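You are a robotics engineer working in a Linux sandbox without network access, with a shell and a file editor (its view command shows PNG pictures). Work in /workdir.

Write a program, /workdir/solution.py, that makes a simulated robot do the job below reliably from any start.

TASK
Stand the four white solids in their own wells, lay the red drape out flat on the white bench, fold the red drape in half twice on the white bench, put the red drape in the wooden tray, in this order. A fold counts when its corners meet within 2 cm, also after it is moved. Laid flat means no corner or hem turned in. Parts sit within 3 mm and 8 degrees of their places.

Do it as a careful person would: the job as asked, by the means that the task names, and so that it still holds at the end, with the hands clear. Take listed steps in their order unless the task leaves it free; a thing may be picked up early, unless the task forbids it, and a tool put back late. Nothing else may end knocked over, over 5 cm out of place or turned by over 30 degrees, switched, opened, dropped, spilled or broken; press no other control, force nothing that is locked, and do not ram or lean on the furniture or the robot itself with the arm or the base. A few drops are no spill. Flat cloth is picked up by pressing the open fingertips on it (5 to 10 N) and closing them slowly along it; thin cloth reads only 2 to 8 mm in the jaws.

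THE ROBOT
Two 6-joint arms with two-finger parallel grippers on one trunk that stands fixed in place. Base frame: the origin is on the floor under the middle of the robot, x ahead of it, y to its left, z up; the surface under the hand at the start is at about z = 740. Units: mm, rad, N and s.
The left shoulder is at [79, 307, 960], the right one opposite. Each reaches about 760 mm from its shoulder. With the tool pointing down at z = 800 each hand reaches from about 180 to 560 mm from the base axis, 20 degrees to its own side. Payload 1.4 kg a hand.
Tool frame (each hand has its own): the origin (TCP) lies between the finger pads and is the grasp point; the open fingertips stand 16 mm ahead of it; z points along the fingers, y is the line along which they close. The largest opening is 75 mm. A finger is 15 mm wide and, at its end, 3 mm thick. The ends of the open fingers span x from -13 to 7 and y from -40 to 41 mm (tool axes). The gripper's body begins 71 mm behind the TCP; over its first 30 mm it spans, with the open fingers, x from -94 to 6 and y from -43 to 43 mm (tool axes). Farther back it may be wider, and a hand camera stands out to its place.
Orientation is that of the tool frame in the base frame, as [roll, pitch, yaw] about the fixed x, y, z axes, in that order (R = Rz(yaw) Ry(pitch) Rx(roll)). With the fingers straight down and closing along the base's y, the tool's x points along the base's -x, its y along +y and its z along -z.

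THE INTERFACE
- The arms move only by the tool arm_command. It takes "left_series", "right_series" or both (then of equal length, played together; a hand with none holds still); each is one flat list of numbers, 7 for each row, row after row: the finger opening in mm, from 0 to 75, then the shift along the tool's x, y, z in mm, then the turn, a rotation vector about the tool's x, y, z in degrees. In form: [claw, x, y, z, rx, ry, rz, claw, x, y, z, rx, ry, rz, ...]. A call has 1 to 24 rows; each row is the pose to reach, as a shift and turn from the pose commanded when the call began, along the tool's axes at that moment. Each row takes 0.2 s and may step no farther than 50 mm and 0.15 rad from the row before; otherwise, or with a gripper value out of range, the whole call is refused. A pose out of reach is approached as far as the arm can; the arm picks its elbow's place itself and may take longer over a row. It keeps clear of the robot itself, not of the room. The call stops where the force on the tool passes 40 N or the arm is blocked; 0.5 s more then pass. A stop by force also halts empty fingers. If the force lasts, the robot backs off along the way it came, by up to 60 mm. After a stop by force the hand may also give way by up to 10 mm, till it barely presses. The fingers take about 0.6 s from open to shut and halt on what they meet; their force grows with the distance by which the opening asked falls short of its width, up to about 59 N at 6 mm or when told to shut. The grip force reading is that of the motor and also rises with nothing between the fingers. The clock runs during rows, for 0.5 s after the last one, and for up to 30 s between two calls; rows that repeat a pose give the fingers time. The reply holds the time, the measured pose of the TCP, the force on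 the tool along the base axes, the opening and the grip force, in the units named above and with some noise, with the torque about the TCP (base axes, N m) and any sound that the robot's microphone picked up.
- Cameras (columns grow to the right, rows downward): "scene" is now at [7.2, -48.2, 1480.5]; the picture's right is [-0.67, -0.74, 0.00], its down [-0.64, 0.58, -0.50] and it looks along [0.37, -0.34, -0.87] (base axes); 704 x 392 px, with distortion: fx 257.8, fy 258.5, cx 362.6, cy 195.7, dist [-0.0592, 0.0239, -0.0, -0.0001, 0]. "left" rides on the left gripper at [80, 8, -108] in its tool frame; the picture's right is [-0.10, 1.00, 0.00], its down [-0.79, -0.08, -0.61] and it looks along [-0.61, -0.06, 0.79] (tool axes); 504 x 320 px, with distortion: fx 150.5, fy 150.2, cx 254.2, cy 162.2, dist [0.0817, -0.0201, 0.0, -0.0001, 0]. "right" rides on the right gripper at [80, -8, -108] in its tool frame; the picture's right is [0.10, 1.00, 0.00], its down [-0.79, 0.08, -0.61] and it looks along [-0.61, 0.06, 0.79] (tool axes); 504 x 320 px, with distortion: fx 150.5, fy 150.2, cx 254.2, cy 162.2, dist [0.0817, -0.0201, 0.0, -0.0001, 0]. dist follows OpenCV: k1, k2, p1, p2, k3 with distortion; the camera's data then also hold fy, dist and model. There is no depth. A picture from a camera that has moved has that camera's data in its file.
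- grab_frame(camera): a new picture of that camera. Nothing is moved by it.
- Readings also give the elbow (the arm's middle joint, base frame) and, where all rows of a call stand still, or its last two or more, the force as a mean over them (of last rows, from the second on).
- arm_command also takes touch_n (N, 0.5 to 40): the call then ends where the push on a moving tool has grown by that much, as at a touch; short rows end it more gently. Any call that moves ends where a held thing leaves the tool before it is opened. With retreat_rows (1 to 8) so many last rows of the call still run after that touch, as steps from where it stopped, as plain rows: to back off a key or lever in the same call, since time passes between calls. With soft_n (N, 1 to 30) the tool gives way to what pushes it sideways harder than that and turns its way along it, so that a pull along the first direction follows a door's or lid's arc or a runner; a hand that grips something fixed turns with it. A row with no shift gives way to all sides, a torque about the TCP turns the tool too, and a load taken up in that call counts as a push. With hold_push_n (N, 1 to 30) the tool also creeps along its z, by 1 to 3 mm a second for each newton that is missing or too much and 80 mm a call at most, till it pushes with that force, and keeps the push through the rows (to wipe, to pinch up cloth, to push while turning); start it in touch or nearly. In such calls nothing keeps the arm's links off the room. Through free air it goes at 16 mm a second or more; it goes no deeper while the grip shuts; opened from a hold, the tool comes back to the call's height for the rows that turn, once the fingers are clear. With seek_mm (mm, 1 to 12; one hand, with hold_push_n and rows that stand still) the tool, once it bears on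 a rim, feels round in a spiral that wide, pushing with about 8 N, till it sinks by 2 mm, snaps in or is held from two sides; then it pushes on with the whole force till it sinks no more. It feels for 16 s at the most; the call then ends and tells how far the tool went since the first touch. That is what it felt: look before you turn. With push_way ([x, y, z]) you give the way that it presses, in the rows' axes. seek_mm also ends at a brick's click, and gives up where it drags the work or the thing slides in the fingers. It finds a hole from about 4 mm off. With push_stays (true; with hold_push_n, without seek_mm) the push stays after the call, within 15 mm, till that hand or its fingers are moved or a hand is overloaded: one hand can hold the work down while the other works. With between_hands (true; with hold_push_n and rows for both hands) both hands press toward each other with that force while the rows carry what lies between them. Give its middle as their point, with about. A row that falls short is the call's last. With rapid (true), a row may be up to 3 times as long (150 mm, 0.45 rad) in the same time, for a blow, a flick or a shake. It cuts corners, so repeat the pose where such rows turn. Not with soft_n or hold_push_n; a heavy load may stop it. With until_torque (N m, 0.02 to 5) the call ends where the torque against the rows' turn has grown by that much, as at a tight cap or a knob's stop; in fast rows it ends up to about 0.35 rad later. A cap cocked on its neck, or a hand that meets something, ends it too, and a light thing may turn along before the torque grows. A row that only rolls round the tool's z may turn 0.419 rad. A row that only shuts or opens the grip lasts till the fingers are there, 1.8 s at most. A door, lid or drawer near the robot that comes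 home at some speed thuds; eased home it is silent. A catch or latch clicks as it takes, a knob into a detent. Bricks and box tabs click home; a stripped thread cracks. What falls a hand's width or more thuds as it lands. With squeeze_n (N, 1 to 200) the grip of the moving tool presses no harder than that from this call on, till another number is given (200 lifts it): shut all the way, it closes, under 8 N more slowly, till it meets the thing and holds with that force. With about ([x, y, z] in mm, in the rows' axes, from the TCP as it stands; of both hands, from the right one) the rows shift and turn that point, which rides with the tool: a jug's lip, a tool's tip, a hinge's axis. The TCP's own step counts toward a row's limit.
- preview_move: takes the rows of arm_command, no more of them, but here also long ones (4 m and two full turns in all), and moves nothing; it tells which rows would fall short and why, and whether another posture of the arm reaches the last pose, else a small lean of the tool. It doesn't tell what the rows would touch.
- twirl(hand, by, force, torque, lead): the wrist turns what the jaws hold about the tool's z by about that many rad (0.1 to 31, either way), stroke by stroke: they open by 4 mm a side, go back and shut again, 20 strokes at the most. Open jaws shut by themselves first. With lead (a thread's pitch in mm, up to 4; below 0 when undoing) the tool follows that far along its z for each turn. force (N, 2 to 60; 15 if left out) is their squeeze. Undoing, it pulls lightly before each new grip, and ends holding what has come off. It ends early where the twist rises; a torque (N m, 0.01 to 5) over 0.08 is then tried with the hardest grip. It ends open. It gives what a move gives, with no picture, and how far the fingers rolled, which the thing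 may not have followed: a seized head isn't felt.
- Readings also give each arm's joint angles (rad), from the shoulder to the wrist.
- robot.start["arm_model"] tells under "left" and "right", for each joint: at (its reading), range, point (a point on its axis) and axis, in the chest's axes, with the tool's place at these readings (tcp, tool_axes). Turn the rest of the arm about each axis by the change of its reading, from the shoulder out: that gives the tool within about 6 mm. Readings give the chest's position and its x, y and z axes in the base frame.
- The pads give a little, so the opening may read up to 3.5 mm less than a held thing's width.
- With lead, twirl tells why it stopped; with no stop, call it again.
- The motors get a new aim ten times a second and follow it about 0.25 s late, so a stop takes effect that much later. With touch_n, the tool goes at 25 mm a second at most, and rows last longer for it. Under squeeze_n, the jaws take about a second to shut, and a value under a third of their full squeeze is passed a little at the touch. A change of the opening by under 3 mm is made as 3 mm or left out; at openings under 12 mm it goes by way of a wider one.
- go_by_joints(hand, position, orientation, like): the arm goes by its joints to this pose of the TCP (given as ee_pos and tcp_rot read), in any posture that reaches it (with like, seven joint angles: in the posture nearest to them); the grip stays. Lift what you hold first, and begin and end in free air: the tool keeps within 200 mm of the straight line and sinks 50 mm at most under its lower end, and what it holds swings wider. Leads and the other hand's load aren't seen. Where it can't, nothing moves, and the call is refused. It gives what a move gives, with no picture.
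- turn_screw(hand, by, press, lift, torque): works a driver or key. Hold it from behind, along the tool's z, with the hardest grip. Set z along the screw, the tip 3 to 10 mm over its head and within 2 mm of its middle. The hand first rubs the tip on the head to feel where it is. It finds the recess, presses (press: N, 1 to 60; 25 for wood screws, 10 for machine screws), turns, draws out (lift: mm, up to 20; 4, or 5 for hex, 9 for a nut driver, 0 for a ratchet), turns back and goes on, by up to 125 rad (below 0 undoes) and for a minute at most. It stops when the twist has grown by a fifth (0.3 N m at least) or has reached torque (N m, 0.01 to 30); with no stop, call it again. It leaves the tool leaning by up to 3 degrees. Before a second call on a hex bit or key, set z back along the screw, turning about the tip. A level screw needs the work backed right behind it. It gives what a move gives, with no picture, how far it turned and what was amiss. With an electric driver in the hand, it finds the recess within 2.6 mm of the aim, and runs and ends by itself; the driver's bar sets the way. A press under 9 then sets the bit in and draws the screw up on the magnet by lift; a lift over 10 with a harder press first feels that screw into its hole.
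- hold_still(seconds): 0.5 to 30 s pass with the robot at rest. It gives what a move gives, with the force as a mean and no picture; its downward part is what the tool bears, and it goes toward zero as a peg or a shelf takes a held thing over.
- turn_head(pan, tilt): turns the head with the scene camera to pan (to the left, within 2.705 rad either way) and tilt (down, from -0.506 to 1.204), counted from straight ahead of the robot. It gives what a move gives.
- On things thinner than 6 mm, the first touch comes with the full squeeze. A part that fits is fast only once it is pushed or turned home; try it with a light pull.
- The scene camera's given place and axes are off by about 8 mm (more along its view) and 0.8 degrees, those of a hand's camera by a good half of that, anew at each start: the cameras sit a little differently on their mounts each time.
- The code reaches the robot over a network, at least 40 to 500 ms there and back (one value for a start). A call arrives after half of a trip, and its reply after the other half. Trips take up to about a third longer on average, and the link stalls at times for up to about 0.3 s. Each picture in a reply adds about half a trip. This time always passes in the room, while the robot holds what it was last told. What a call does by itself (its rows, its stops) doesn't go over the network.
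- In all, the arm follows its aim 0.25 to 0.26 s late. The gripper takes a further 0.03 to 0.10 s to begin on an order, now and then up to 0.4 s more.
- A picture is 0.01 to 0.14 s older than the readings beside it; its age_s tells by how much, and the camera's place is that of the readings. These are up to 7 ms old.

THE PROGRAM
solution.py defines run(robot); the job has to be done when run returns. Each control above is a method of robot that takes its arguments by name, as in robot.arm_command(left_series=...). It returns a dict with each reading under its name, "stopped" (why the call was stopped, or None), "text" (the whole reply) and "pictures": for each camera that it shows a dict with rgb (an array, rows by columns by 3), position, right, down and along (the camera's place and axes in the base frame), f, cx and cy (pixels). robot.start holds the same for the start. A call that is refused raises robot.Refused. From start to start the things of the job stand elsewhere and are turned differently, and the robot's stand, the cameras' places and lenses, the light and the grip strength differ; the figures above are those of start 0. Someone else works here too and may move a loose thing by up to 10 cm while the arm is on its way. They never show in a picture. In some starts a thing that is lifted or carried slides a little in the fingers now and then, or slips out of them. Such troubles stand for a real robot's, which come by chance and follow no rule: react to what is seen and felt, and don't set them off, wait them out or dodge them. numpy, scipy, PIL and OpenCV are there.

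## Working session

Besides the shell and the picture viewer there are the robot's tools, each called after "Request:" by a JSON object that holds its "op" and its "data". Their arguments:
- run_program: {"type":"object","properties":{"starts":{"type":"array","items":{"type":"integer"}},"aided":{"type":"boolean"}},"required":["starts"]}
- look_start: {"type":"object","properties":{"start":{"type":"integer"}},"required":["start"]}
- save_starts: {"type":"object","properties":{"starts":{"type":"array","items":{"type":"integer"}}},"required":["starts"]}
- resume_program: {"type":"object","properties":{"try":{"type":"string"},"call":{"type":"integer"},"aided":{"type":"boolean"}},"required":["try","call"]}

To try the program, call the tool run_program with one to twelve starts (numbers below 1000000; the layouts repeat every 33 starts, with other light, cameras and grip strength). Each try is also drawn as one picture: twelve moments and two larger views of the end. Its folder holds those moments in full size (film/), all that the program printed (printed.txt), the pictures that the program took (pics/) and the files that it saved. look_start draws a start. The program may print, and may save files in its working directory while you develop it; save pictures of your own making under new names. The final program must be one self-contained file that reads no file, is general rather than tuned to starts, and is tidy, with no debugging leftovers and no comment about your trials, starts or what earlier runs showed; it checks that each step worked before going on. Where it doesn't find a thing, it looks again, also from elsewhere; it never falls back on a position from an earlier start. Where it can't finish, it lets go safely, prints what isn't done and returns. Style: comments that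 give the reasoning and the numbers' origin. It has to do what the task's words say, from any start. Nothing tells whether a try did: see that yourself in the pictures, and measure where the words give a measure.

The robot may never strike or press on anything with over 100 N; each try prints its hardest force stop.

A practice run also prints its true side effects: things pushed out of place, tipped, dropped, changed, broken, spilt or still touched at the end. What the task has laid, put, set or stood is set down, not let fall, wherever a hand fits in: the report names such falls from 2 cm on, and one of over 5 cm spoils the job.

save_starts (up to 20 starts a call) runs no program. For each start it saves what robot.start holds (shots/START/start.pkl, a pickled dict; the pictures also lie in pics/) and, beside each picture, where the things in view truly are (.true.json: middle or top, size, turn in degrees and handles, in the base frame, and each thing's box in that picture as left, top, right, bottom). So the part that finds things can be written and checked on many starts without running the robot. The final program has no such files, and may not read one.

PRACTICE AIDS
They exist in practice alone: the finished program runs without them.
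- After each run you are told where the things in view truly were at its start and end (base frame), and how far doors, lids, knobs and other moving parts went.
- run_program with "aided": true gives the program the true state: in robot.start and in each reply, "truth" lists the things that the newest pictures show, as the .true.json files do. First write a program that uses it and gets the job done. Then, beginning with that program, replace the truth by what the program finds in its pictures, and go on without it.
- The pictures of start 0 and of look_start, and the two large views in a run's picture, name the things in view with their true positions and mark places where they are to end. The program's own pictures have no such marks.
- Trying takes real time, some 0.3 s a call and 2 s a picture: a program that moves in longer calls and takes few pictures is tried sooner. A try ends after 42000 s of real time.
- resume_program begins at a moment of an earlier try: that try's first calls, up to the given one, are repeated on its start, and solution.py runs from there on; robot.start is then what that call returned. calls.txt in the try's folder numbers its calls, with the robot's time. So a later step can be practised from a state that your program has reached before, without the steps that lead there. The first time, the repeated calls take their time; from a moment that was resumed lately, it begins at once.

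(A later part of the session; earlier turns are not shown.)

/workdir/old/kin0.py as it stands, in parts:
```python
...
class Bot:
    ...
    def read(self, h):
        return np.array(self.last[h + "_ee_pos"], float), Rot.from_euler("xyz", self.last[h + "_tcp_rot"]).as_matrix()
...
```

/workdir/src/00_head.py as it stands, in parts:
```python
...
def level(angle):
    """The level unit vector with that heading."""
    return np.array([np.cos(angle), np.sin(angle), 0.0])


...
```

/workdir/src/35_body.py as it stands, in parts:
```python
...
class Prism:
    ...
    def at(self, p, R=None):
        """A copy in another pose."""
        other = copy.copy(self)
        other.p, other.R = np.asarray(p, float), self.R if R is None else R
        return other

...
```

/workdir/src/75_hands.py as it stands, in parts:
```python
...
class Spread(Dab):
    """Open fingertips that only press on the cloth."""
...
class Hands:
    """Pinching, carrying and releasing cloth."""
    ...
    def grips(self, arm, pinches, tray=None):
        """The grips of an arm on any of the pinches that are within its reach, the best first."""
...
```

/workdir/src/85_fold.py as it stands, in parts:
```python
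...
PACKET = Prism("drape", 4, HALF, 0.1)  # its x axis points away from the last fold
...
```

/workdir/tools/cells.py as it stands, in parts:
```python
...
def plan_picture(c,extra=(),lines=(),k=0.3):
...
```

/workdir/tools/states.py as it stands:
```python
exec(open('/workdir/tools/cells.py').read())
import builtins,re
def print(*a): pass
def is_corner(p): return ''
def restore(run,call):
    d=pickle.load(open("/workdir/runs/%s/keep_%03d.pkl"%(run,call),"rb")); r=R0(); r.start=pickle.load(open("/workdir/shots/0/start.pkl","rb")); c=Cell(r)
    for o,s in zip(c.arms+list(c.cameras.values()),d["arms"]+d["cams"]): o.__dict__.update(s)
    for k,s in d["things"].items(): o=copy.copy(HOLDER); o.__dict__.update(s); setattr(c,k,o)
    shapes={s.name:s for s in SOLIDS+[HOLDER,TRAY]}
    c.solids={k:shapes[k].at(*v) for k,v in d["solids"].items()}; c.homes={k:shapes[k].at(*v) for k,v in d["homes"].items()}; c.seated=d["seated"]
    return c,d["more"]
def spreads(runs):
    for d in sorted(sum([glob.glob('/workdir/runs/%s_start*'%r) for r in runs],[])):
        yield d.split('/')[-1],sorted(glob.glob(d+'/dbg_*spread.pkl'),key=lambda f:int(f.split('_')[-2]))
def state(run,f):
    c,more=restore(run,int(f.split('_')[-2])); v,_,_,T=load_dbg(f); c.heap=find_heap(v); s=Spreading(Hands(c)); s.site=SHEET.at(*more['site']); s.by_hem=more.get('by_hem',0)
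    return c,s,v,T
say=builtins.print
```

```bash
cd /workdir && cat src/50_cell.py src/65_room.py
```

```text
# ------------------------------------------------------------------- survey

LEANS = sorted(np.radians(np.arange(-55, 56, 5)), key=abs)
EASY = 0.25  # the least ease at which a grip is tried


def find_bench(views, middle, yaws):
    """The bench's top, searched for round a guess of its middle."""
    cells = np.mgrid[-90:91:5, -210:211:5, 0:1].reshape(3, -1).T
    best = -np.inf, None
    for yaw in yaws:
        bench, shifts = BENCH.at(at_height(middle, BENCH.p[2]), rz(yaw)), cells @ rz(yaw).T
        scores = solid_score(bench, views, shifts=shifts, blur=1.2)
        if scores.max() > best[0]:
            best = scores.max(), bench.at(bench.p + shifts[scores.argmax()])
    return fit_solid(best[1], views, spread=(15, 15, 0, 0, 0, 0.05), reaches=(2, 2))


def find_furnishing(view):
    """The holder, the tray and the board in a scene view; None for what it doesn't show."""
    wood, bare = (from_above(view, m, HOLDER.p[2]) for m in (view.wood, view.white & (view.grey > 0.45)))
    holder, holder_seen = find_square(HOLDER, wood - bare, bare - 2 * wood)
    wood[holder.gap(MAP + holder.p * UP) < 30] = 0
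    tray, tray_seen = find_square(TRAY, wood - bare / 2, -wood)
    blue = from_above(view, view.blue, BOARD.p[2])
    board, board_seen = find_square(BOARD, blue, -blue)
    # The robot may hide most of the tray, and the solids half of the board.
    return (holder if holder_seen > 0.5 else None, tray if tray_seen > 0.04 else None,
            board if board_seen > 0.15 else None)


def find_heap(view):
    """A box round the drape, as an obstacle; None if the view doesn't show it."""
    red = np.uint8(from_above(view, view.red, BENCH_Z + 15) > 0.5)
    count, labels, stats, _ = cv2.connectedComponentsWithStats(cv2.morphologyEx(red, cv2.MORPH_OPEN, disc(3)))
    if count < 2:
        return None
    cells = MAP[labels == 1 + stats[1:, cv2.CC_STAT_AREA].argmax()]
    middle, (across, length), angle = cv2.minAreaRect(cells[:, :2].copy())
    # Its skirts are low, so the box is a little smaller than its outline.
    box = Prism("drape", 4, 0.85 * across, 65.0, top=65.0, length=0.85 * length)
    return box.at(at_height(middle, box.rest_z), rz(np.radians(angle)))


def room_round(thing, others):
    """The least gap, seen from above, between a thing and the others; below zero where they overlap."""
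    def beyond(a, b):
        return (((b.place(b.corners) - a.p) @ a.R @ a.faces.T).min(0) - a.depths).max()

    return min(max(beyond(thing, other), beyond(other, thing)) for other in others)


def spread_out(arm, poses, count):
    """So many of the poses, as unlike in their joint angles as can be, in a short order."""
    joints = np.array([arm.joints(*pose) for pose in poses]).reshape(-1, 6)
    weighted = joints * [1.5, 1, 1, 1, 1, 0.7]
    chosen = [0][:len(poses)]
    while len(chosen) < min(count, len(poses)):
        chosen.append(norm(weighted[:, None] - weighted[chosen]).min(1).argmax())
    return [poses[i] for i in sorted(chosen, key=lambda i: joints[i, 5], reverse=arm.aim[5] > 0)]


class Handle:
    """A grip on the holder or the tray: the fingertips' place and the hand's yaw in the thing's axes."""

    def __init__(self, point, yaw, width):
        self.point, self.yaw, self.width, self.opening = point, yaw, width, width + 24

    def pose(self, thing, lean):
        R = tool_turn(thing.yaw + self.yaw, lean)
        return thing.place(self.point) - TIP * R[2, 2] * UP, R


class Cell(Rig):
    """The robot with its cameras, and what it knows of the bench."""

    def __init__(self, robot):
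        super().__init__(robot)
        self.cameras = {arm: Camera(arm.hand, robot.start, arm) for arm in self.arms}
        self.cameras[None] = Camera("scene", robot.start)
        self.holder = self.tray = self.board = self.bench = self.heap = None
        self.solids, self.seated, self.vacated = {}, set(), []
        self.homes = {}  # where the things stood that have been shifted out of the way
        self.first_glance = None
        self.chance = np.random.default_rng(0)

    def look(self, arm=None):
        """A view from an arm's hand, or from the head."""
        camera = self.cameras[arm]
        return View(camera, self.robot.grab_frame(camera=camera.name)["pictures"][camera.name])

    def wall_gap(self, centres, radii):
        """Clearance of balls from the bench's back edge, where the wall is."""
        return (self.bench.across / 2 - (centres - self.bench.p) @ self.bench.R[:, 0] - radii).min()

    def edge_gap(self, points):
        """How far points lie inside the bench's outline."""
        return (self.bench.depths - (points - self.bench.p) @ self.bench.R @ self.bench.faces.T).min(-1)

    def nearest_arm(self, p):
        return min(self.arms, key=lambda arm: norm(p - arm.shoulder))

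    def obstacles(self, but=None):
        things = [self.holder, self.tray, self.board, self.heap, *self.solids.values()]
        return [thing for thing in things if thing and (not but or thing.name != but.name)]

    def ease(self, arm, p, R, balls, obstacles):
        """The least margin of a pose and of the way up from it: 0 for none, near 1 for ample."""
        if R[2, 2] > -0.4 or norm(p - arm.shoulder) > 780:
            return -9.0
        margin = arm.leeway(p, R) / 0.2
        if margin > 0:
            centres, radii = p + balls[:, :3] @ R.T, balls[:, 3]
            # The farther back on the hand, the less exactly its place is known.
            ample = 6 + 0.08 * norm(balls[:, :3])
            margin = min(1.0, margin, arm.leeway(p + LIFT * UP, R) / 0.2, self.wall_gap(centres, radii) / 40,
                         ((centres[:, 2] - BENCH_Z - radii) / ample).min())
            for thing in obstacles:
                gap = ((thing.gap(centres) - radii) / ample).min()
                margin = min(margin, 0.8 + gap / 5 if thing is self.heap else gap)  # the drape may be brushed
        # Of equals, take an upright hand with its wrist little rolled.
        return margin - 0.3 * (1 + R[2, 2]) - 0.02 * abs(arm.joints(p, R)[5])

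    def viewpoints(self, arm, target, nearest, count):
        """Poses in free air that show target above the fingertips, from as near as the arm gets."""
        azimuth, poses = heading(target - arm.shoulder), []
        for distance in np.linspace(nearest, 480, 1500):
            lean, slant, roll, aside, more = self.chance.uniform(
                [-0.15, -0.45, -1.5, -0.2, 0], [0.75, 0.45, 1.5, 0.2, 70])
            R = rz(azimuth) @ ry(-lean) @ rx(slant) @ tool_turn(roll)
            p = target - R @ ((distance + more) * unit([-0.29, aside, 1]) + self.cameras[arm].mount[0])
            centres, radii = p + OPEN_HAND[:, :3] @ R.T, OPEN_HAND[:, 3]
            if ((centres[:, 2] - radii).min() > CLEAR_Z and self.wall_gap(centres, radii) > 90
                    and arm.leeway(p, R) > 0.1):
                poses.append((p, R))
                if len(poses) == 5 * count:
                    break
        return spread_out(arm, poses, count)

    def inspect(self, arm, target, nearest, count):
        """Views of target from several sides."""
        views = []
        self.park([other for other in self.arms if other is not arm])
        for pose in self.viewpoints(arm, target, nearest, count):
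            try:
                self.travel(arm, *pose, claw=OPEN, rest=3)
            except Stopped as trouble:
                print(f"Looking from where the {arm.hand} arm stopped: {trouble}")
            views.append(self.look(arm))
        return views

    def overview(self):
        """Scene views, with the head turned if need be, till holder, tray and board are found."""
        pan, tilt = self.robot.start["head pan, tilt"]
        views, things = [], [None] * 3
        for turn in (0.0, 0.45, -0.45):
            if turn:
                self.note(self.robot.turn_head(pan=pan + turn, tilt=tilt))
            views.append(self.look())
            things = [old or new for old, new in zip(things, find_furnishing(views[-1]))]
            if all(things):
                self.holder, self.tray, self.board = things
                return views
        raise Failed("the holder, the tray and the parts board are not all to be seen")

    def survey(self):
        """Find the furnishing and calibrate the cameras and arms on it."""
        self.park(self.arms)
        views = self.overview()
        self.holder = with_wells_turned_right(self.holder, views)
        # The board and the tray stand toward the bench's two ends, along its front.
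        back = heading(self.board.p - self.tray.p) - np.pi / 2
        self.bench = find_bench(views, (self.board.p + self.tray.p) / 2 + 190 * level(back),
                                back + np.radians(np.arange(-22, 22)))
        for arm in self.arms:
            arm.wall = self.bench.R[:, 0], self.bench.R[:, 0] @ self.bench.p + self.bench.across / 2
        for arm in (self.right, self.left):
            targets = sorted([(self.holder.p, 230), (self.tray.p, 340)],
                             key=lambda target: norm(target[0] - arm.shoulder))
            for target, count in zip(targets, (5, 4)):
                views += self.inspect(arm, *target, count)
        calibrate(views, [self.holder, self.tray])
        self.bench = find_bench(views, self.bench.p, self.bench.yaw + np.radians([-1, 0, 1]))
        self.first_glance = self.glance()

    def refind(self, thing, view, hiding=()):
        """Take the holder's or the tray's pose from a view, if that shows it."""
        seated = [self.solids[name] for name in self.seated]
        found = refind_wood(thing, view, seated + list(hiding))
        if found:
            self.note_moved(thing, found)
        return bool(found)

    def note_moved(self, thing, to):
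        for name in self.seated if thing is self.holder else ():
            self.solids[name] = self.solids[name].within(thing.p, thing.R).carried_by(to.p, to.R)
        thing.p, thing.R = to.p, to.R

    def glance(self):
        """A view from the head with the arms out of the way; notes what has been moved."""
        self.park(self.arms)
        view = self.look()
        for arm in self.arms:
            view.mask_arm(arm)
        self.heap = find_heap(view)
        for thing in (self.holder, self.tray):
            found = refind_wood(thing, view, [self.solids[name] for name in self.seated])
            if found and norm(found.p - thing.p) > 12:
                self.note_moved(thing, found)
        return view

    def neighbours(self, thing):
        """What stays where it is when the holder or the tray is shifted."""
        return [other for other in self.obstacles(but=thing) if thing.gap(at_height(other.p, thing.p[2])) > 0]

    def handles(self, thing):
        """Where the holder or the tray can be gripped, in its own axes: fingertip place, yaw, width."""
        sides = np.arange(4) * np.pi / 2
        if thing is self.tray:
            walls = [(rz(side) @ [along, 137, -2], side, 5.0) for side in sides for along in range(-105, 106, 35)]
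        else:
            # The wall between an empty well and the outside, or a seated solid that can't turn in its well.
            walls = [(centre + rz(side) @ [0, 29, -10], side, 16.0)
                     for name, (centre, _) in WELLS.items() if name not in self.seated
                     for side in sides if centre @ rz(side)[:, 1] > 0]
            walls += [(WELLS[shape.name][0] + 10 * UP, yaw, shape.across)
                      for shape in (CUBE, HEXAGON) if shape.name in self.seated
                      for yaw in np.arange(shape.sides // 2) * 2 * np.pi / shape.sides]
        return [Handle(point, yaw + flip, width) for point, yaw, width in walls for flip in (0, np.pi)]

    def shift_plan(self, thing, goal):
        """The ease, arm, handle and lean of the easiest way to slide the holder or the tray to goal."""
        best, fixed = (-np.inf,), self.neighbours(thing)
        for arm, handle in itertools.product(self.arms, self.handles(thing)):
            balls = hand_balls(handle.opening)
            balls = balls[balls[:, 2] < 0]  # the fingertips go into the thing
            near = [other for other in self.obstacles() if other is thing or other.gap(thing.place(handle.point)) > 0]
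            lever = norm(np.cross(thing.R @ handle.point, unit(goal.p - thing.p)))
            for lean in LEANS:
                ease = np.inf
                for body, obstacles in ((thing, near), (goal, fixed), (goal.at((thing.p + goal.p) / 2), fixed)):
                    if ease > best[0]:
                        ease = min(ease, self.ease(arm, *handle.pose(body, lean), balls, obstacles) - lever / 600)
                best = max(best, (ease, arm, handle, lean), key=first)
        return best

    def shift(self, thing, goal):
        """Slide the holder or the tray along the bench to goal."""
        self.homes.setdefault(thing.name, thing.at(thing.p))
        # Far out, the soft arm cannot make small corrections, so less is asked with each try.
        for within in (12, 16, 24, 32, 38):
            if norm(thing.p - goal.p) < within and abs(wrap(thing.yaw - goal.yaw)) < 0.15:
                return
            ease, arm, handle, lean = self.shift_plan(thing, goal)
            print("shift", thing.name, (goal.p - thing.p)[:2], round(np.degrees(wrap(goal.yaw - thing.yaw))), "%.2f" % ease, arm.hand, handle.point, handle.width, round(np.degrees(lean)), "call", SPY[0].calls)  # dev
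            if ease < -0.1:
                break
            try:
                self.slide(thing, goal, arm, handle, lean)
            except Stopped as trouble:
                print(f"Shifting the {thing.name} was stopped: {trouble}")
                self.let_go([arm], handle.opening)
                self.glance()
        raise Failed(f"the {thing.name} could not be shifted")

    def slide(self, thing, goal, arm, handle, lean):
        """One try at shifting; it ends early if the thing is not where it was."""
        self.park([other for other in self.arms if other is not arm])
        self.travel(arm, *handle.pose(thing.raised(LIFT), lean), claw=handle.opening, rest=3)
        before = thing.p
        if not self.refind(thing, self.look(arm)) or norm(thing.p - before) > 20:
            self.refind(thing, self.glance())
            if norm(thing.p - before) > 12:
                return
            self.travel(arm, *handle.pose(thing.raised(LIFT), lean), rest=0)
        self.move(arm, *handle.pose(thing.raised(28), lean), step=15)
        self.settle([arm])
        self.move(arm, *handle.pose(thing, lean), step=6, rest=1)
        self.stay([arm], 4, claw=0.0)
        print("   width", arm.width)  # dev
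        if abs(arm.width - handle.width) < 3 + 0.3 * handle.width:
            held = thing.within(*arm.pose)
            self.move(arm, *handle.pose(goal.raised(1), lean), step=8)
            self.settle([arm], within=6)
            if arm.width > handle.width / 4:
                self.note_moved(thing, goal.at(at_height(held.carried_by(*arm.pose).p, thing.p[2])))
        self.let_go([arm], handle.opening - 8)
        if not self.refind(thing, self.look(arm)):
            self.refind(thing, self.glance())
# ---------------------------------------------------------------- making room

DRAPE = 395.0  # the side of the square drape
HALF = DRAPE / 2
SHEET = Prism("drape", 4, DRAPE, 0.1)
LAY_REACH = 740.0    # from a shoulder to a corner over which the hand can still hold the drape up
NEAREST_X = 214.0    # nearer than this, the robot's beam keeps an upright hand from the hem
ROOM = 30.0          # wanted round the flat drape, which lands within 20 mm of its aim
FINGER_ROOM = 45.0   # wanted beside an edge that is to be pinched


def pinched(margin, ample):
    """A cost that is zero for an ample margin, 1 for none and infinite for less."""
    return np.inf if margin < 0 else max(0.0, 1 - margin / ample) ** 2


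def site_cost(cell, site):
    """How bad a place is for the flat drape; its x axis is the way in which the drape is drawn out."""
    corners = site.place(site.corners[:4])
    reaches = norm((corners - np.repeat([cell.left.shoulder, cell.right.shoulder], 2, 0))[:, :2])
    cost = 2 * pinched(LAY_REACH - reaches.max(), 110) + pinched(corners[:, 0].min() - NEAREST_X, 25)
    if cost == np.inf:
        return cost
    beside_holder = room_round(site, [cell.holder]) - ROOM / 2
    # The tray is easy to shift; the filled holder is left alone if at all possible. Over 240 mm to
    # a side, the other hand hardly gets at the near hem, unless that is turned toward it.
    return (cost + pinched(cell.edge_gap(corners).min() - 8, ROOM) + pinched(cell.wall_gap(corners, 0) - 40, ROOM)
            + pinched(room_round(site, [cell.board]) - 8, ROOM) + 1.5 * site.yaw ** 2
            + (max(0.0, abs(site.p[1] + 150 * site.yaw) - 240) / 70) ** 2
            + min(pinched(beside_holder, 40), 1.5 + abs(beside_holder) / 25)
            + max(0.0, FINGER_ROOM - room_round(site, [cell.tray])) / 300)


def can_slide(cell, thing, goal):
    """Whether the holder or the tray gets straight to a pose without meeting anything, and stands firm there."""
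    others, corners, turn = cell.neighbours(thing), goal.place(goal.corners), wrap(goal.yaw - thing.yaw)
    least = min(8.0, room_round(thing, others) - 1)
    return cell.edge_gap(corners).min() > -thing.across / 9 and cell.wall_gap(corners, 0) > 20 and all(
        room_round(thing.at(thing.p + t * (goal.p - thing.p), rz(t * turn) @ thing.R), others) > least
        for t in (1, 0.75, 0.5, 0.25))


def free_places(cell, thing, within):
    """The poses on the bench to which the holder or the tray can slide, the nearest first."""
    steps = np.arange(-15, 16) * within / 15
    turns = (0.0, wrap(cell.bench.yaw - thing.yaw, np.pi / 2))[:1 + (thing is cell.tray)]
    for x, y, turn in sorted(itertools.product(steps, steps, turns), key=lambda m: np.hypot(*m[:2]) + 150 * abs(m[2])):
        goal = thing.at(thing.p + [x, y, 0], rz(turn) @ thing.R)
        if can_slide(cell, thing, goal):
            yield goal


def nearest_place(cell, thing, within, suits):
    """The nearest free place that suits and to which a hand can bring the thing, or None."""
    if suits(thing):
        return thing
    tried = []
    for goal in free_places(cell, thing, within):
        if all(norm(goal.p - p) > within / 8 for p in tried) and suits(goal):
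            if cell.shift_plan(thing, goal)[0] > 0:
                return goal
            tried.append(goal.p)
            if len(tried) == 6:
                break
    return None


def plan_site(cell):
    """Where to lay the drape out, and where the holder and the tray must stand for that."""
    sites = [SHEET.at([x, y, BENCH_Z], rz(np.radians(yaw)))
             for x, y, yaw in itertools.product(range(390, 521, 10), range(-450, 451, 10), range(-30, 31, 5))]
    tried, loaded = [], cell.heap and cell.tray.gap(at_height(cell.heap.p, cell.tray.p[2])) < 0
    for cost, site in sorted(((site_cost(cell, site), site) for site in sites), key=first):
        if cost == np.inf or len(tried) == 40:
            break
        if all(norm(site.p - p) > 15 for p in tried):
            tried.append(site.p)
            holder = nearest_place(cell, cell.holder, 180,
                                   lambda goal: room_round(goal, [site]) > ROOM / (1 + (goal is cell.holder)))
            # A drape that is to be taken out of the tray again must stay within reach.
            tray = holder and nearest_place(cell, cell.tray, 450 if loaded else 260, lambda goal: (
                room_round(goal, [site]) > FINGER_ROOM and (not loaded or goal.p[0] > NEAREST_X + 40)))
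            if tray:
                print("site", site.p[:2], round(np.degrees(site.yaw)), "%.2f" % cost, len(tried), (holder.p - cell.holder.p)[:2], (tray.p - cell.tray.p)[:2])  # dev
                return site, {cell.holder: holder, cell.tray: tray}
    raise Failed("there is no room to lay the drape out")


def clear_site(cell, site):
    """The site if it is still free, else a new one, with the holder and the tray shifted off it."""
    if site and room_round(site, [cell.holder, cell.tray]) > 5:
        return site
    site, goals = plan_site(cell)
    for thing, goal in goals.items():
        cell.shift(thing, goal)
    return site
```

```bash
cd /workdir && ls runs/165_start77/keep_7* && cat > /tmp/t.py <<'E'
exec(open('/workdir/tools/states.py').read())
c,more=restore('165_start77',int(sorted(glob.glob('/workdir/runs/165_start77/keep_72*'))[-1][-7:-4]))
say(c.holder.p,c.holder.yaw,c.tray.p,c.tray.yaw,c.board.p,c.bench.p,c.bench.yaw)
h=Hands(c); c.heap=PACKET.at([641,24,750.])
for arm in c.arms:
  for p in ([354.7,92.6,740],[641.1,24.1,740]):
    p=np.array(p)
    say(arm.hand,p,[[ (round(np.degrees(g.yaw)),round(np.degrees(g.lean))) for g in h.grips(arm,[Spread(p+37*level(y),level(y))])][:3] for y in np.arange(4)*np.pi/4])
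cv2.imwrite('/workdir/v/a.png',plan_picture(c,[(PACKET.at([641,24,750.]),(0,0,255)),(PACKET.at([355,93,750.]),(0,0,255))],k=0.5))
E
python3 /tmp/t.py
```

```text
runs/165_start77/keep_723.pkl
runs/165_start77/keep_724.pkl
runs/165_start77/keep_728.pkl
runs/165_start77/keep_766.pkl
runs/165_start77/keep_781.pkl
[484.59 552.55 753.39] -1.4628573094522939 [ 356.11 -189.55  756.  ] 1.4729295818512522 [276. 555. 744.] [497.47 231.22 739.95] 0.013270999276360556
left [354.7  92.6 740. ] [[(-90, 0), (-90, -5), (-90, 5)], [(-45, 0), (-45, -5), (-45, 5)], [(0, 0), (0, -5), (0, 5)], [(45, 0), (45, -5), (45, 5)]]
left [641.1  24.1 740. ] [[], [], [], []]
right [354.7  92.6 740. ] [[(90, 15), (90, 20), (90, 25)], [(-45, -10), (-45, -15), (-45, -5)], [(0, 15), (0, 20), (0, 25)], [(45, 15), (45, 20), (45, 25)]]
right [641.1  24.1 740. ] [[], [], [], []]
```

```bash
cd /workdir && python3 - <<'E'
from PIL import Image, ImageDraw
import glob,numpy as np
runs=['165_start74','163_start26','165_start80','165_start96','163_start17']
o=Image.new('RGB',(5*380,3*300))
for i,r in enumerate(runs):
    cl=sorted(glob.glob(f'runs/{r}/dbg_*_clasped.jpg'))[0]; n=int(cl.split('_')[-2])
    un=sorted(glob.glob(f'runs/{r}/dbg_*_under.jpg'))[0]
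    ov=[f for f in sorted(glob.glob(f'runs/{r}/dbg_*_overr.jpg'),key=lambda f:int(f.split('_')[-2])) if int(f.split('_')[-2])<n][-1]
    for j,f in enumerate((ov,un,cl)):
        im=Image.open(f).convert('RGB').resize((1008,640),Image.BICUBIC)
        a=np.array(im.crop((314,170,694,470))).astype(float)
        g=a[...,0]; a=np.clip((a/255)**0.7*255,0,255)
        im=Image.fromarray(a.astype('uint8')); ImageDraw.Draw(im).text((4,4),r+' '+f.split('_')[-1],fill=(0,0,255))
        o.paste(im,(380*i,300*j))
o.save('v/a.png')
E
```

```text
(no output)
```

View /workdir/v/a.png

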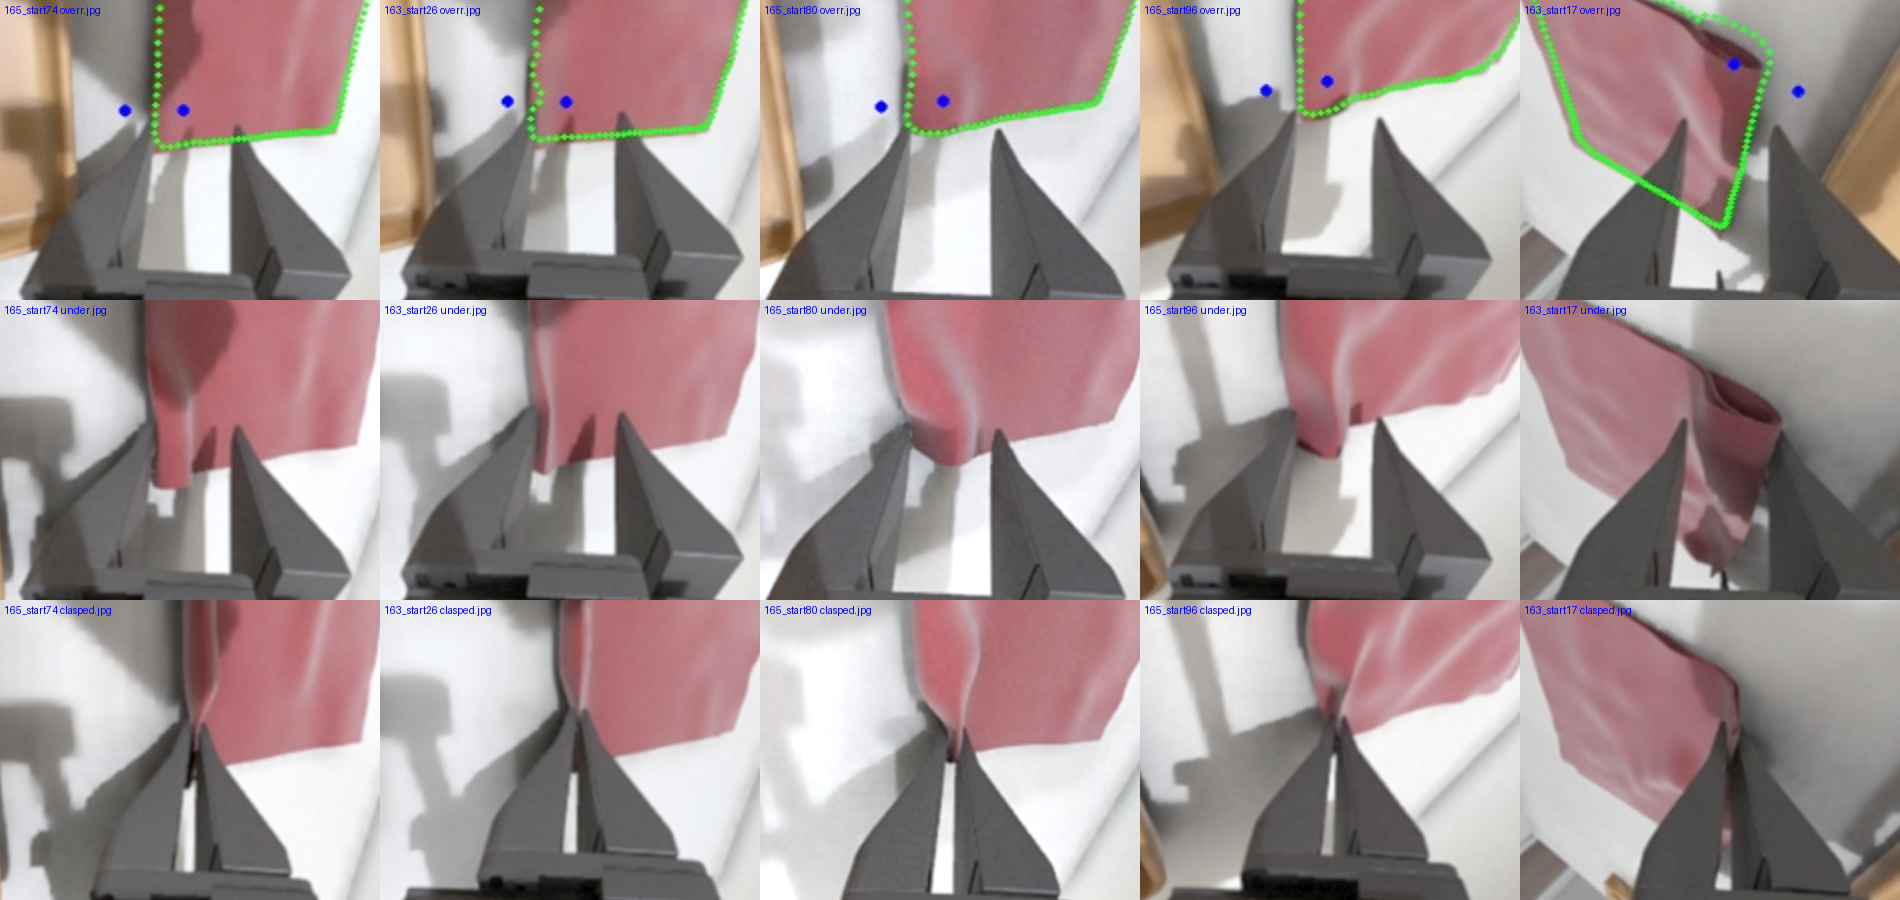

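```bash
cd /workdir && cat src/70_see_drape.py src/80_spread.py; cat tools/seq.py
```

```text
# ---------------------------------------------------------- seeing the drape

CLOTH_Z = BENCH_Z + 1.5
OUTLINE_STEP = 2.0
ZOOM = 3  # outlines are traced in a picture enlarged so many times


def cloth_mask(view):
    """The drape in the enlarged picture, cut where its colour is half blended with the ground's."""
    # This mix of the colours is near zero for white, grey, wood and blue alike.
    redness = view.colour @ np.float32([1, -2, 1])
    core = cv2.morphologyEx(np.uint8(view.red & (redness > 0.05)), cv2.MORPH_OPEN, disc(1))
    share = redness / np.maximum(cv2.dilate(cv2.blur(redness, (3, 3)), disc(2)), 0.05)
    share = np.maximum(share * cv2.dilate(core, disc(2)), cv2.erode(core, disc(1)))
    return np.uint8(cv2.resize(share, None, fx=ZOOM, fy=ZOOM, interpolation=cv2.INTER_LINEAR) > 0.5)


def fit_line(points):
    """A point on the best line, its direction from the first point on, and the scatter about it."""
    middle = points.mean(0)
    _, spread, axes = np.linalg.svd(points - middle, full_matrices=False)
    return middle, axes[0] * np.sign(axes[0] @ (points[-1] - points[0])), spread[1] / len(points) ** 0.5


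def crossing(one, other):
    """Where two fitted lines meet."""
    return one[0] + one[1] * np.linalg.lstsq(np.array([one[1], -other[1]]).T, other[0] - one[0], rcond=None)[0][0]


class Tip:
    """A place where an outline juts out, with the two edges that lead away from it."""

    def __init__(self, outline, index):
        self.index = index
        runs = [outline.run(index, way * DRAPE) for way in (1, -1)]
        # The picture's blur rounds off the first few millimetres.
        lines = [fit_line(run[3:22]) for run in runs]
        _, self.hems, scatters = zip(*lines)
        self.angle = np.arccos(np.clip(np.dot(*self.hems), -1, 1))
        self.bluntness = norm(crossing(*lines) - runs[0][0])
        self.p = crossing(*lines) if self.bluntness < 7 else runs[0][0]
        self.scatter = max(scatters)
        self.lengths = [self.smooth_length(run) for run in runs]
        inside = self.p + np.mgrid[8:41:4, 8:41:4].reshape(2, -1).T @ np.array(self.hems)
        self.roughness = np.log(sample(outline.view.grey, outline.view.project(inside)) + 0.02).std()
        doubts = [(self.angle - np.pi / 2) / 0.2, self.bluntness / 10, self.scatter / 1.0, self.roughness / 0.1,
                  60 / sum(self.lengths)]
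        self.cornerness = 1 / (1 + np.square(doubts).sum() ** 2)

    @staticmethod
    def smooth_length(run):
        """How far an edge goes on without a kink."""
        ways = unit(run[10:] - run[3:-7])
        kinks = np.append((ways[7:] * ways[:-7]).sum(1) < np.cos(0.4), True)
        return (kinks.argmax() + 12) * OUTLINE_STEP


class Outline:
    """The drape's outline in a view, as points on the bench, anticlockwise."""

    def __init__(self, view):
        self.view = view
        contours = cv2.findContours(cloth_mask(view), cv2.RETR_EXTERNAL, cv2.CHAIN_APPROX_NONE)[0]
        contour = max(contours, key=cv2.contourArea, default=())
        if len(contour) < 60 * ZOOM:
            raise Failed("the drape is not to be seen")
        points = view.on_plane((contour[:, 0] + 0.5) / ZOOM - 0.5, CLOTH_Z)
        points = np.clip(np.mean([np.roll(points, k, 0) for k in range(-2, 3)], 0), -1200, 1200)
        area = cv2.contourArea(np.float32(points[:, :2]), oriented=True)
        points, self.area = points[::1 if area > 0 else -1], abs(area)
        way = np.cumsum(norm(points - np.roll(points, 1, 0)))
        stops = np.arange(0, way[-1], OUTLINE_STEP)
        self.points = np.array([np.interp(stops, way, k, period=way[-1]) for k in points.T]).T

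    def run(self, index, length):
        """The points from index on for so many mm, clockwise if that is below zero."""
        steps = np.sign(length) * np.arange(abs(length) / OUTLINE_STEP)
        return self.points[(index + steps.astype(int)) % len(self.points)]

    def tips(self):
        ahead, behind = (unit(np.roll(self.points, k, 0) - self.points) for k in (-9, 9))
        turn = np.arctan2(np.cross(ahead, behind)[:, 2], -(ahead * behind).sum(1))
        sharpest = turn >= np.max([np.roll(turn, k) for k in range(-9, 10)], 0)
        # Where the robot cuts the outline off, one of its dark parts lies right beside it.
        robot = np.uint8((self.view.open == 0) & ~self.view.red & (self.view.grey < 0.5))
        seen = sample(cv2.dilate(robot, disc(3)), self.view.project(self.points)) == 0
        return [Tip(self, i) for i in np.flatnonzero(sharpest & seen & (turn > 0.45))]

    def end(self, way):
        """The tip that lies farthest that way."""
        return Tip(self, (self.points @ way).argmax())

    def chord(self, place, way):
        """The first and the last point of the outline on the line that runs through a place that way."""
        off = abs((self.points - place) @ np.cross(UP, way))
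        points = self.points[off < off.min() + OUTLINE_STEP]
        return points[np.argsort(points @ way)[[0, -1]]]

    def lack(self, place):
        """How far a place lies outside the outline."""
        return -cv2.pointPolygonTest(np.float32(self.points[:, :2]), tuple(place[:2]), True)

    def agreement(self, view, place):
        """How well another view agrees on the cloth round a place: its overlap over the union."""
        spots = at_height(place, CLOTH_Z) + np.mgrid[-90:91:6, -90:91:6, 0:1].reshape(3, -1).T
        (was_red, was_bare), (is_red, is_bare) = (sample(np.dstack([v.red & v.open, v.bench]), v.project(spots)).T
                                                  for v in (self.view, view))
        overlap = (was_red & is_red).sum() + 1
        return overlap / (overlap + (was_red & is_bare | was_bare & is_red).sum())

    def edge(self, place, out, along):
        """How far beyond a place the edge lies that faces out, over the 50 mm that follow along it; or None."""
        normals = np.cross(unit(np.roll(self.points, -4, 0) - np.roll(self.points, 4, 0)), UP)
        bare = sample(self.view.open, self.view.project(self.points + 3 * normals)) > 0
        beyond, aside = (self.points - place) @ out, (self.points - place) @ along
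        beyond = beyond[bare & (normals @ out > 0.85) & (abs(beyond) < 30) & (abs(aside - 25) < 25)]
        return np.median(beyond) if len(beyond) > 5 else None


class Quad:
    """Four corners fitted to an outline, anticlockwise from the far left one as seen along yaw."""

    def __init__(self, outline, yaw):
        self.outline = outline
        box = cv2.boxPoints(cv2.minAreaRect(np.float32(outline.points[:, :2])))
        ways = sorted(box - box.mean(0), key=lambda way: (heading(way) - yaw) % (2 * np.pi))
        # Each corner is the point that lies farthest out between the box's two sides there.
        ends = [(outline.points[:, :2] @ (unit(way - ways[i - 1]) + unit(way - ways[i - 3]))).argmax()
                for i, way in enumerate(ways)]
        runs = [outline.run(a, max(30, (b - a) % len(outline.points)) * OUTLINE_STEP)
                for a, b in zip(ends, np.roll(ends, -1))]
        # The sides' ends are left out, so that a corner that is turned in is found where it belongs.
        self.corners = np.array([crossing(*(fit_line(run[len(run) // 9:len(run) * 2 // 5])
                                            for run in (runs[i - 1][::-1], runs[i]))) for i in range(4)])
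        sides = np.roll(self.corners, -1, 0) - self.corners
        self.p, self.lengths, self.out = self.corners.mean(0), norm(sides), np.cross(unit(sides), UP)
        self.middles = self.corners + sides / 2
        self.blunt = np.array([outline.lack(corner) for corner in self.corners])
        self.waves = np.array([abs((run[len(run) // 9:-len(run) // 9] - corner) @ out).max()
                               for run, corner, out in zip(runs, self.corners, self.out)])
        print("   quad", self.p[:2], "len", self.lengths, "blunt", self.blunt, "waves", self.waves, "area %.3f" % (outline.area / DRAPE ** 2))  # dev
# ------------------------------------------------------- spreading the drape

LAYS = 40     # in all; most heaps lie flat after two to five, a folded drape after some more
BLUNT = 11.0  # blur alone rounds a corner off by up to so much
CORNER = 0.3  # from this cornerness on, a tip is taken for one of the drape's own corners
HANG = DRAPE - 28          # how much of the drape hangs from a pinched edge
PLEATED_HANG = DRAPE - 48  # and from a pleated hem
DEEP = 120.0  # so much cloth beyond a grip weighs enough to open its crease in the next lay
DRAWN_BY = 25.0  # how far inside its hems the drape is pressed when it is slid


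def near_hem(sheet):
    """The left and the right end of the side of a prism that faces the robot."""
    return sheet.place(sheet.corners[1:3])


def is_spread(quad):
    """Whether all four hems lie out, whatever the corners look like."""
    return quad.outline.area > 0.82 * DRAPE ** 2 and abs(quad.lengths - DRAPE).max() < 50 and quad.waves.max() < 35


def is_unrolled(quad):
    """Whether no hem is turned in; that would take two or three of the cloth's 17 mm kinks off a side."""
    return is_spread(quad) and (DRAPE - quad.lengths).max() < 24 and quad.waves.max() < 20


def flaw(quad):
    """How far the drape is from flat; above 1, a ridge or a corner would spoil the folds.

    Slack along the sides hides where their middle is. The other two hems can be pulled taut.
    """
    slack, diagonals = DRAPE - quad.lengths, norm(quad.corners[:2] - quad.corners[2:])
    return max(*slack / [16, 30, 16, 30], np.ptp(diagonals) / 30, quad.blunt.max() / BLUNT, quad.waves.max() / 12)


class Edge:
    """A stretch of the outline, anticlockwise from one tip to another."""

    def __init__(self, outline, a, b):
        self.tips, self.span, way = (a, b), norm(b.p - a.p), unit(b.p - a.p)
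        self.across = np.cross(UP, way)
        points = outline.run(a.index, (b.index - a.index) % len(outline.points) * OUTLINE_STEP)
        self.share = len(points) / len(outline.points)
        self.bulge, self.hollow = ((a.p - points) @ self.across).max(), ((points - a.p) @ self.across).max()

    @property
    def likeness(self):
        """How much it looks like a whole hem, from 0 to about 1."""
        straight = 1 / (1 + (self.bulge / 20) ** 2 + (self.hollow / 40) ** 2)
        return np.prod([tip.cornerness + 0.2 for tip in self.tips]) * straight * (1 - abs(1 - self.span / DRAPE)) ** 2

    @property
    def is_hem(self):
        """A hem that is rolled in is shorter than this, and a fold between two corners bulges."""
        return (-45 < self.span - DRAPE < 13 and self.bulge < 22 and self.hollow < 15
                and max(tip.cornerness for tip in self.tips) > CORNER)


class Spreading:
    """The second step: from a heap to a flat square.

    Two tips of the outline are lifted, pulled apart and drawn over the bench, till a whole
    hem trails out. Then the drape is lifted by that hem and laid again.
    """

    def __init__(self, hands):
        self.cell, self.hands, self.site = hands.cell, hands, None
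        self.lays = 0        # how many have been begun
        self.by_hem = 0      # how often on end it has been laid by a hem
        self.last_held = []  # where the hands let go
        self.missed = []     # where they have got no hold since then
        self.folded = False  # whether folds that went wrong are to be undone

    def look(self):
        view, site = self.cell.glance(), self.site
        self.site = clear_site(self.cell, site)
        quad = Quad(Outline(view if self.site is site else self.cell.glance()), self.site.yaw)
        drape("spread"); keep(self.cell, site=(self.site.p, self.site.R), by_hem=self.by_hem); show(quad.outline.view, [], "spread", [quad.outline.points])  # dev
        if is_spread(quad): print("   flaw %.2f" % flaw(quad), norm(quad.corners[:2] - quad.corners[2:])); sides("spread")  # dev
        return quad

    def run(self):
        tolerance, mishaps = 1.0, 0
        while self.lays < LAYS and mishaps < 6:
            self.lays += 1
            try:
                quad = self.look()
                if is_unrolled(quad):
                    for side, ends in [(3, [0, 3]), (1, [1, 2])] * (not mishaps):
                        self.hands.smooth(*quad.corners[ends], -quad.out[side])
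                    quad = self.look()
                    if is_spread(quad) and flaw(quad) < tolerance and quad.blunt.max() < BLUNT + 2:
                        return
                    # The head's camera may see it a little small, however well it lies.
                    tolerance = min(1.4, tolerance + 0.1)
                self.folded &= quad.outline.area < 0.54 * DRAPE ** 2 and np.median(quad.waves) < 12
                self.lay_anew(quad)
                mishaps = 0
            except Failed as trouble:
                print(f"Taking the drape anew: {trouble}.")
                self.hands.give_up(self.site)
                mishaps += 1
        raise Failed("the drape would not lie flat")

    def lay_anew(self, quad):
        grips, turn, by_hem = self.choose(quad)
        self.missed += [grip.pinch.inner for grip in grips]
        if type(grips[0].pinch) is Dab:
            self.hands.draw(quad.outline, np.array([grip.pinch.p for grip in grips]),
                            self.landing().mean(0) + DRAWN_BY * self.site.R[:, 0], turn)
            return
        self.hands.approach(grips, quad.outline)
        # Where a flap may lie, only the top layer is taken: a fold that is gripped stays folded.
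        self.take(grips, FIRM if by_hem or is_spread(quad) or type(grips[-1].pinch) is Pinch else LIGHT)
        self.by_hem = by_hem * (self.by_hem + 1)
        if by_hem:
            self.lay_by_hem()
        elif len(grips) == 2:
            self.lay(turn)
        else:
            self.trail(*grips)
        self.missed = []
        self.last_held = [at_height(fingertips(grip.arm.goal), BENCH_Z) for grip in grips] * (len(grips) == 2)

    def landing(self):
        """Where the ends of a hem are set down: on the site's near side, or as little beyond as both hands need."""
        places = (near_hem(self.site) + shift * self.site.R[:, 0] for shift in range(0, 61, 10))
        return next((ends for ends in places if self.hands.pair(*self.hands.toes(ends))), near_hem(self.site))

    def promise(self, tip):
        """A factor that makes a tip the less worth trying, the more often it has been tried in vain."""
        return 0.3 ** sum(norm(tip.p - p) < 60 for p in self.missed)

    def edges(self, outline):
        """Edges with their merits, the one that is likeliest to be a hem first."""
        edges = []
        for a, b in itertools.permutations(outline.tips(), 2):
            edge = Edge(outline, a, b)
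            merit = edge.likeness * self.promise(a) * self.promise(b) * self.cell.chance.uniform(0.7, 1)
            # The same grips would only give the same shape again.
            if self.last_held and cdist([a.p, b.p], self.last_held).min(1).max() < 70:
                merit *= 0.1 + 0.5 * a.cornerness * b.cornerness
            edges += [(merit, edge)] * bool(edge.span > 170 and edge.share < 0.55)
        return sorted(edges, key=first, reverse=True)

    def turn(self, left, right):
        """The turn that lines two places up with the site."""
        return wrap(self.site.yaw + np.pi / 2 - heading(left - right))

    def tip_pleats(self, outline, tip, across):
        """Pleats on a tip, if possible so deep that the flap beyond them opens again."""
        pleats = [pleat for deeper in (25.0, 0.0) for pleat in corner_pleats(tip, across, deeper)
                  if outline.lack(pleat.inner) < -11 and outline.lack(pleat.outer) < -6]
        for pleat in pleats:
            pleat.merit += norm(pleat.outer - tip.p) / 150
        return pleats or corner_pleats(tip, across, 0.0)

    def heap_grips(self, outline):
        """Grips on a heap's front; a gathered square keeps its hems round the outside, so that is about one hem."""
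        back, leftward = self.cell.bench.R.T[:2]
        left = outline.end(leftward - back)
        for forward in 0.35, 0.8, 1.6:
            right = outline.end(-leftward - forward * back)
            pinches = [pinch for pinch in tip_pinches(right.p, (back, leftward), 2 * back) if outline.lack(pinch.inner) < -10]
            if pinches:
                yield self.hands.pair(corner_pleats(left, back, 12.0), pinches), self.turn(left.p, right.p), False

    def deep_grips(self, quad):
        """Grips on both sides, to turn the drape over: that brings the far hem near and brushes it on its other face."""
        away = unit(quad.middles[3] - quad.middles[1])
        beyond = min(DRAPE - DEEP, norm(quad.middles[3] - quad.middles[1]) - 70)
        ends = quad.outline.chord(quad.middles[3] - beyond * away, np.cross(away, UP))
        return self.hands.pair(*zip(middle_pleats(*ends))), self.turn(*ends), False

    def sliding_grips(self, tips, ways):
        """Grips by which an edge that faces the robot is slid nearer, unless it lies there already."""
        turn, far = abs(self.turn(*tips)), norm(np.mean(tips, 0) - self.landing().mean(0))
        return turn < 0.8 and (turn > 0.2 or far > 30) and self.hands.pair(*(
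            dabs(tip + DRAWN_BY * sum(hems), hems[0]) for tip, hems in zip(tips, ways)))

    def choose(self, quad):
        """The grips for the next lay, the turn that lines them up with the site, and whether they hold a hem."""
        for grips, turn, by_hem in self.choices(quad):
            if grips and abs(turn) < 1.9:
                return grips, turn, by_hem
        raise Failed("no part of the drape is within reach")

    def hem_choices(self, ends, tips):
        """Grips on a hem, or if that lies too far off, those by which it is first slid nearer."""
        ways, turn = hem_ways(*ends), self.turn(*ends)
        yield self.hands.hem_pair([diagonal_pleat(*end) for end in zip(tips, ways)], self.landing()), turn, True
        yield self.sliding_grips(tips, ways), turn, False

    def edge_choice(self, outline, edges):
        """The best grips on the two tips of an edge."""
        best = 0.0, None, 0.0
        for merit, edge in edges:
            for tips in itertools.permutations(edge.tips):
                turn = self.turn(tips[0].p, tips[1].p)
                if merit > best[0] and abs(turn) < 1.9:
                    grips = self.hands.pair(*(self.tip_pleats(outline, tip, edge.across) for tip in tips))
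                    # Fingers that close along the lifted edge curl the hems beside it.
                    share = np.prod([0.3 + 0.7 * (grip.pinch.way @ edge.across) ** 4 for grip in grips or ()])
                    if share < 0.5 or not grips:
                        slide = tips == edge.tips and self.sliding_grips(*zip(*((tip.p, tip.hems) for tip in tips)))
                        grips, share = (slide, 0.5) if slide else (grips, share * bool(grips))
                    if grips: print("  pair %.3f %.2f" % (merit, share), [(t.p[:2].round().tolist(), round(float(t.cornerness), 2), is_corner(t.p)) for t in tips])  # dev
                    best = max(best, (merit * share * (1 - 0.15 * turn ** 2), grips, turn), key=first)
        return *best[1:], False

    def choices(self, quad):
        outline, edges = quad.outline, self.edges(quad.outline)[:12]
        if outline.area < 0.38 * DRAPE ** 2 and len(self.missed) < 4 and not self.last_held:
            yield from self.heap_grips(outline)
        if is_spread(quad) and len(self.missed) < 8:
            near = quad.corners[1:3]
            # A lay by the hem takes out slack and brushes out the far hem, but leaves the held one rolled in.
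            if self.by_hem < 1 + is_unrolled(quad) and quad.blunt[slice(4) if self.by_hem else slice(1, 3)].max() < BLUNT:
                yield from self.hem_choices(near, near + np.maximum(quad.blunt[1:3, None], 0) * unit(quad.p - near))
            yield self.deep_grips(quad)
        if not self.by_hem and not self.folded:
            for tips in (edge.tips for _, edge in edges if edge.is_hem and self.promise(edge.tips[0]) > 0.05):
                yield from self.hem_choices(*[np.array([tip.p for tip in tips])] * 2)
        if outline.area > 0.7 * DRAPE ** 2 and self.by_hem and len(self.missed) < 4:
            yield self.deep_grips(quad)
        yield self.edge_choice(outline, edges)
        for tip in sorted(outline.tips(), reverse=True,
                          key=lambda tip: self.promise(tip) * (tip.cornerness + self.cell.chance.uniform(0, 0.5))):
            yield self.hands.grips(self.cell.nearest_arm(tip.p), self.tip_pleats(outline, tip, tip.hems[0]))[:1], 0.0, False

    def take(self, grips, force):
        """Pinch; a hand that gets nothing tries again, harder and farther in, as a raised tip looks farther out than it is."""
        self.hands.pinch(grips, force)
        for grip in grips:
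            for more in 1.5, 5.0:
                if grip.arm.width < EMPTY:
                    deeper = type(grip.pinch)(grip.pinch.inner + (6 + 3 * more) * grip.pinch.way, grip.pinch.way)
                    self.hands.pinch([Grip(grip.arm, deeper, grip.yaw, grip.lean)], force + more)
            if grip.arm.width < EMPTY:
                raise Moved("the fingers got no cloth")

    def hang(self):
        """How far the drape hangs down from the fingers, as the head sees it."""
        view, drops = self.cell.look(), np.arange(0, HANG + 10, 8)
        left, right = (fingertips(arm.pose) for arm in self.cell.arms)
        spots = left + np.outer(np.linspace(-0.2, 1.2, 21), right - left) - drops[:, None, None] * UP
        show(view, [], "hang", [spots.reshape(-1, 3)[::3]], 1)  # dev
        return drops[sample(np.uint8(view.red), view.project(spots)).any(1)].max(initial=210)

    def lay(self, turn):
        """Lift the drape clear, pull it taut and draw it away over the bench, so that its free corners come to lie near."""
        hands, site = self.hands, self.site
        hands.raise_both(120, rest=0)
        hands.carry(hands.abreast(site, hands.span, (-40, HANG + 45)), rz(turn), step=35)
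        span = hands.stretch(560)
        # The head misjudges the hang by up to 45 mm, and a hem that touches the bench on the way in is tucked under on the way out.
        top = min(self.hang() + 45, HANG + 10)
        hands.carry(hands.abreast(site, span, (-170, top + 25), (-190, top)), rest=4)
        print("   hangs", top); trace(self.cell, "hangs", site, False)  # dev
        # The way begins shallow and is longer than the drape, so that the bench brushes the hem out.
        span = min(span, DRAPE)
        end = self.farthest(span, 40, np.arange(min(top - 90, 250), 120, -20))
        hands.carry(hands.abreast(site, span, (-30, top - 85), (end - 15, 45), (end, 25)), step=28)
        hands.release(site.R[:, 0])

    def lay_by_hem(self):
        """The same toward the robot, so that it lands with the same face up and the pleats can be opened again."""
        hands, site = self.hands, self.site
        grips = hands.landing(self.landing())
        # The cloth hangs flat from fingers that close square to it and point along its diagonals.
        hanging = {grip.arm: tilted(side * site.R[:, 1], 45) @ rz(side * np.pi / 4) @ grip.R
                   for grip, side in zip(grips, (1, -1))}
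        hands.raise_both(120, rest=0)
        hands.carry(hands.abreast(site, hands.span, (40, PLEATED_HANG + 45)), hands.turns_to(hanging), step=35)
        span = hands.stretch(520)
        # The longer the way back, the tauter the drape lands.
        x = self.farthest(span, PLEATED_HANG + 22, np.arange(310, 200, -20))
        hands.carry(hands.abreast(site, span, (x, PLEATED_HANG + 22), (x, PLEATED_HANG)), rest=4)
        trace(self.cell, "hang", site, False)  # dev
        hands.set_down(grips, span)

    def farthest(self, span, height, stations):
        """The first of some stations on the site's axis over which the drape can be held, else the last."""
        cell, site = self.cell, self.site
        for x in stations[:-1]:
            sheet = site.at(site.place((x - HALF) * level(0)))
            corners = sheet.place(sheet.corners)
            # A hem hangs some 15 mm narrower on either side than it lies.
            room = min(cell.edge_gap(corners).min() + 25, cell.wall_gap(corners, 0) + 5, room_round(sheet, [cell.holder]) + 5)
            if (x < HALF or room > 0) and self.hands.can_hold(self.hands.abreast(site, span, (x, height))):
                print("   farthest", x, "of", stations[0])  # dev
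                return x
        print("   farthest", stations[-1], "of", stations[0])  # dev
        return stations[-1]

    def trail(self, grip):
        """With one hand, string the drape out across the site, where both hands get at it."""
        side = -SIDE[grip.arm.hand]
        way = self.site.place(np.array([[0, -60 * side, HANG], [0, 170 * side, 20]]))
        self.hands.carry({grip.arm: [fingertips(grip.arm.goal) + 200 * UP, *way]}, step=20)
        self.hands.release(side * self.site.R[:, 1])
"""seq.py px run starts...: one row of top views per start, labelled with the action that followed"""
import sys,re
exec(open('/workdir/tools/lib.py').read())
px,half=int(sys.argv[1]),270; rows=[]
for s in sys.argv[3:]:
    d='/workdir/runs/%s_start%s'%(sys.argv[2],s); ims=[]; parts=open(d+'/log.txt').read().split('DRAPE spread')[1:]
    for k,f in enumerate(sorted(glob.glob(d+'/dbg_*spread.pkl'),key=lambda f:int(f.split('_')[-2]))):
        v,_,_,T=load_dbg(f); o=np.array(T['red drape']['own_corners'],float) if 'red drape' in T else []
        P=Outline(v).points; c=(P.max(0)+P.min(0))/2
        g=np.linspace(half,-half,px); G=np.dstack([*np.meshgrid(g,g,indexing='ij'),np.zeros((px,px))])+c
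        im=np.uint8(np.clip(sample(v.colour,v.project(G))[...,::-1],0,1.15)**.8*225).copy()
        at=lambda p: tuple(int(x) for x in ((c[:2]-p[:2])[[1,0]]/half+1)*px/2)
        for i,p in enumerate(o): cv2.circle(im,at(p),2,[(0,255,0),(255,0,0),(0,255,255),(255,255,0)][i],-1)
        t=parts[k].split('RESULT flat')[0] if k<len(parts) else ''
        for m in re.finditer(r'agreement \S+ (\w+) \[\s*(\S+)\s+(\S+?)\s*\] \[\s*(\S+)',t):
            p=np.array([float(m[2]),float(m[3])]); w=level(np.radians(float(m[4])+90))[:2]; cv2.circle(im,at(p),4,(0,0,0),1); cv2.line(im,at(p-20*w),at(p+20*w),(0,0,0),1)
        act="iron" if 'ironed' in t else 'HEM' if 'T set' in t else 'out' if 'stretch' in t else '-'
        cv2.putText(im,'%s/%s %s %s'%(s,f.split('_')[-2],act,' '.join(re.findall(r'widths (\[.*?\])',t)).replace(' ','')),(2,11),0,.38,(0,90,0)); ims.append(im)
    rows.append(ims)
n=min(8,max(map(len,rows))); rows=[r[i:i+n] for r in rows for i in range(0,len(r),n)]
cv2.imwrite('/workdir/v/a.png',np.vstack([np.hstack(r+[np.zeros((px,px,3),np.uint8)]*(n-len(r))) for r in rows]))
```

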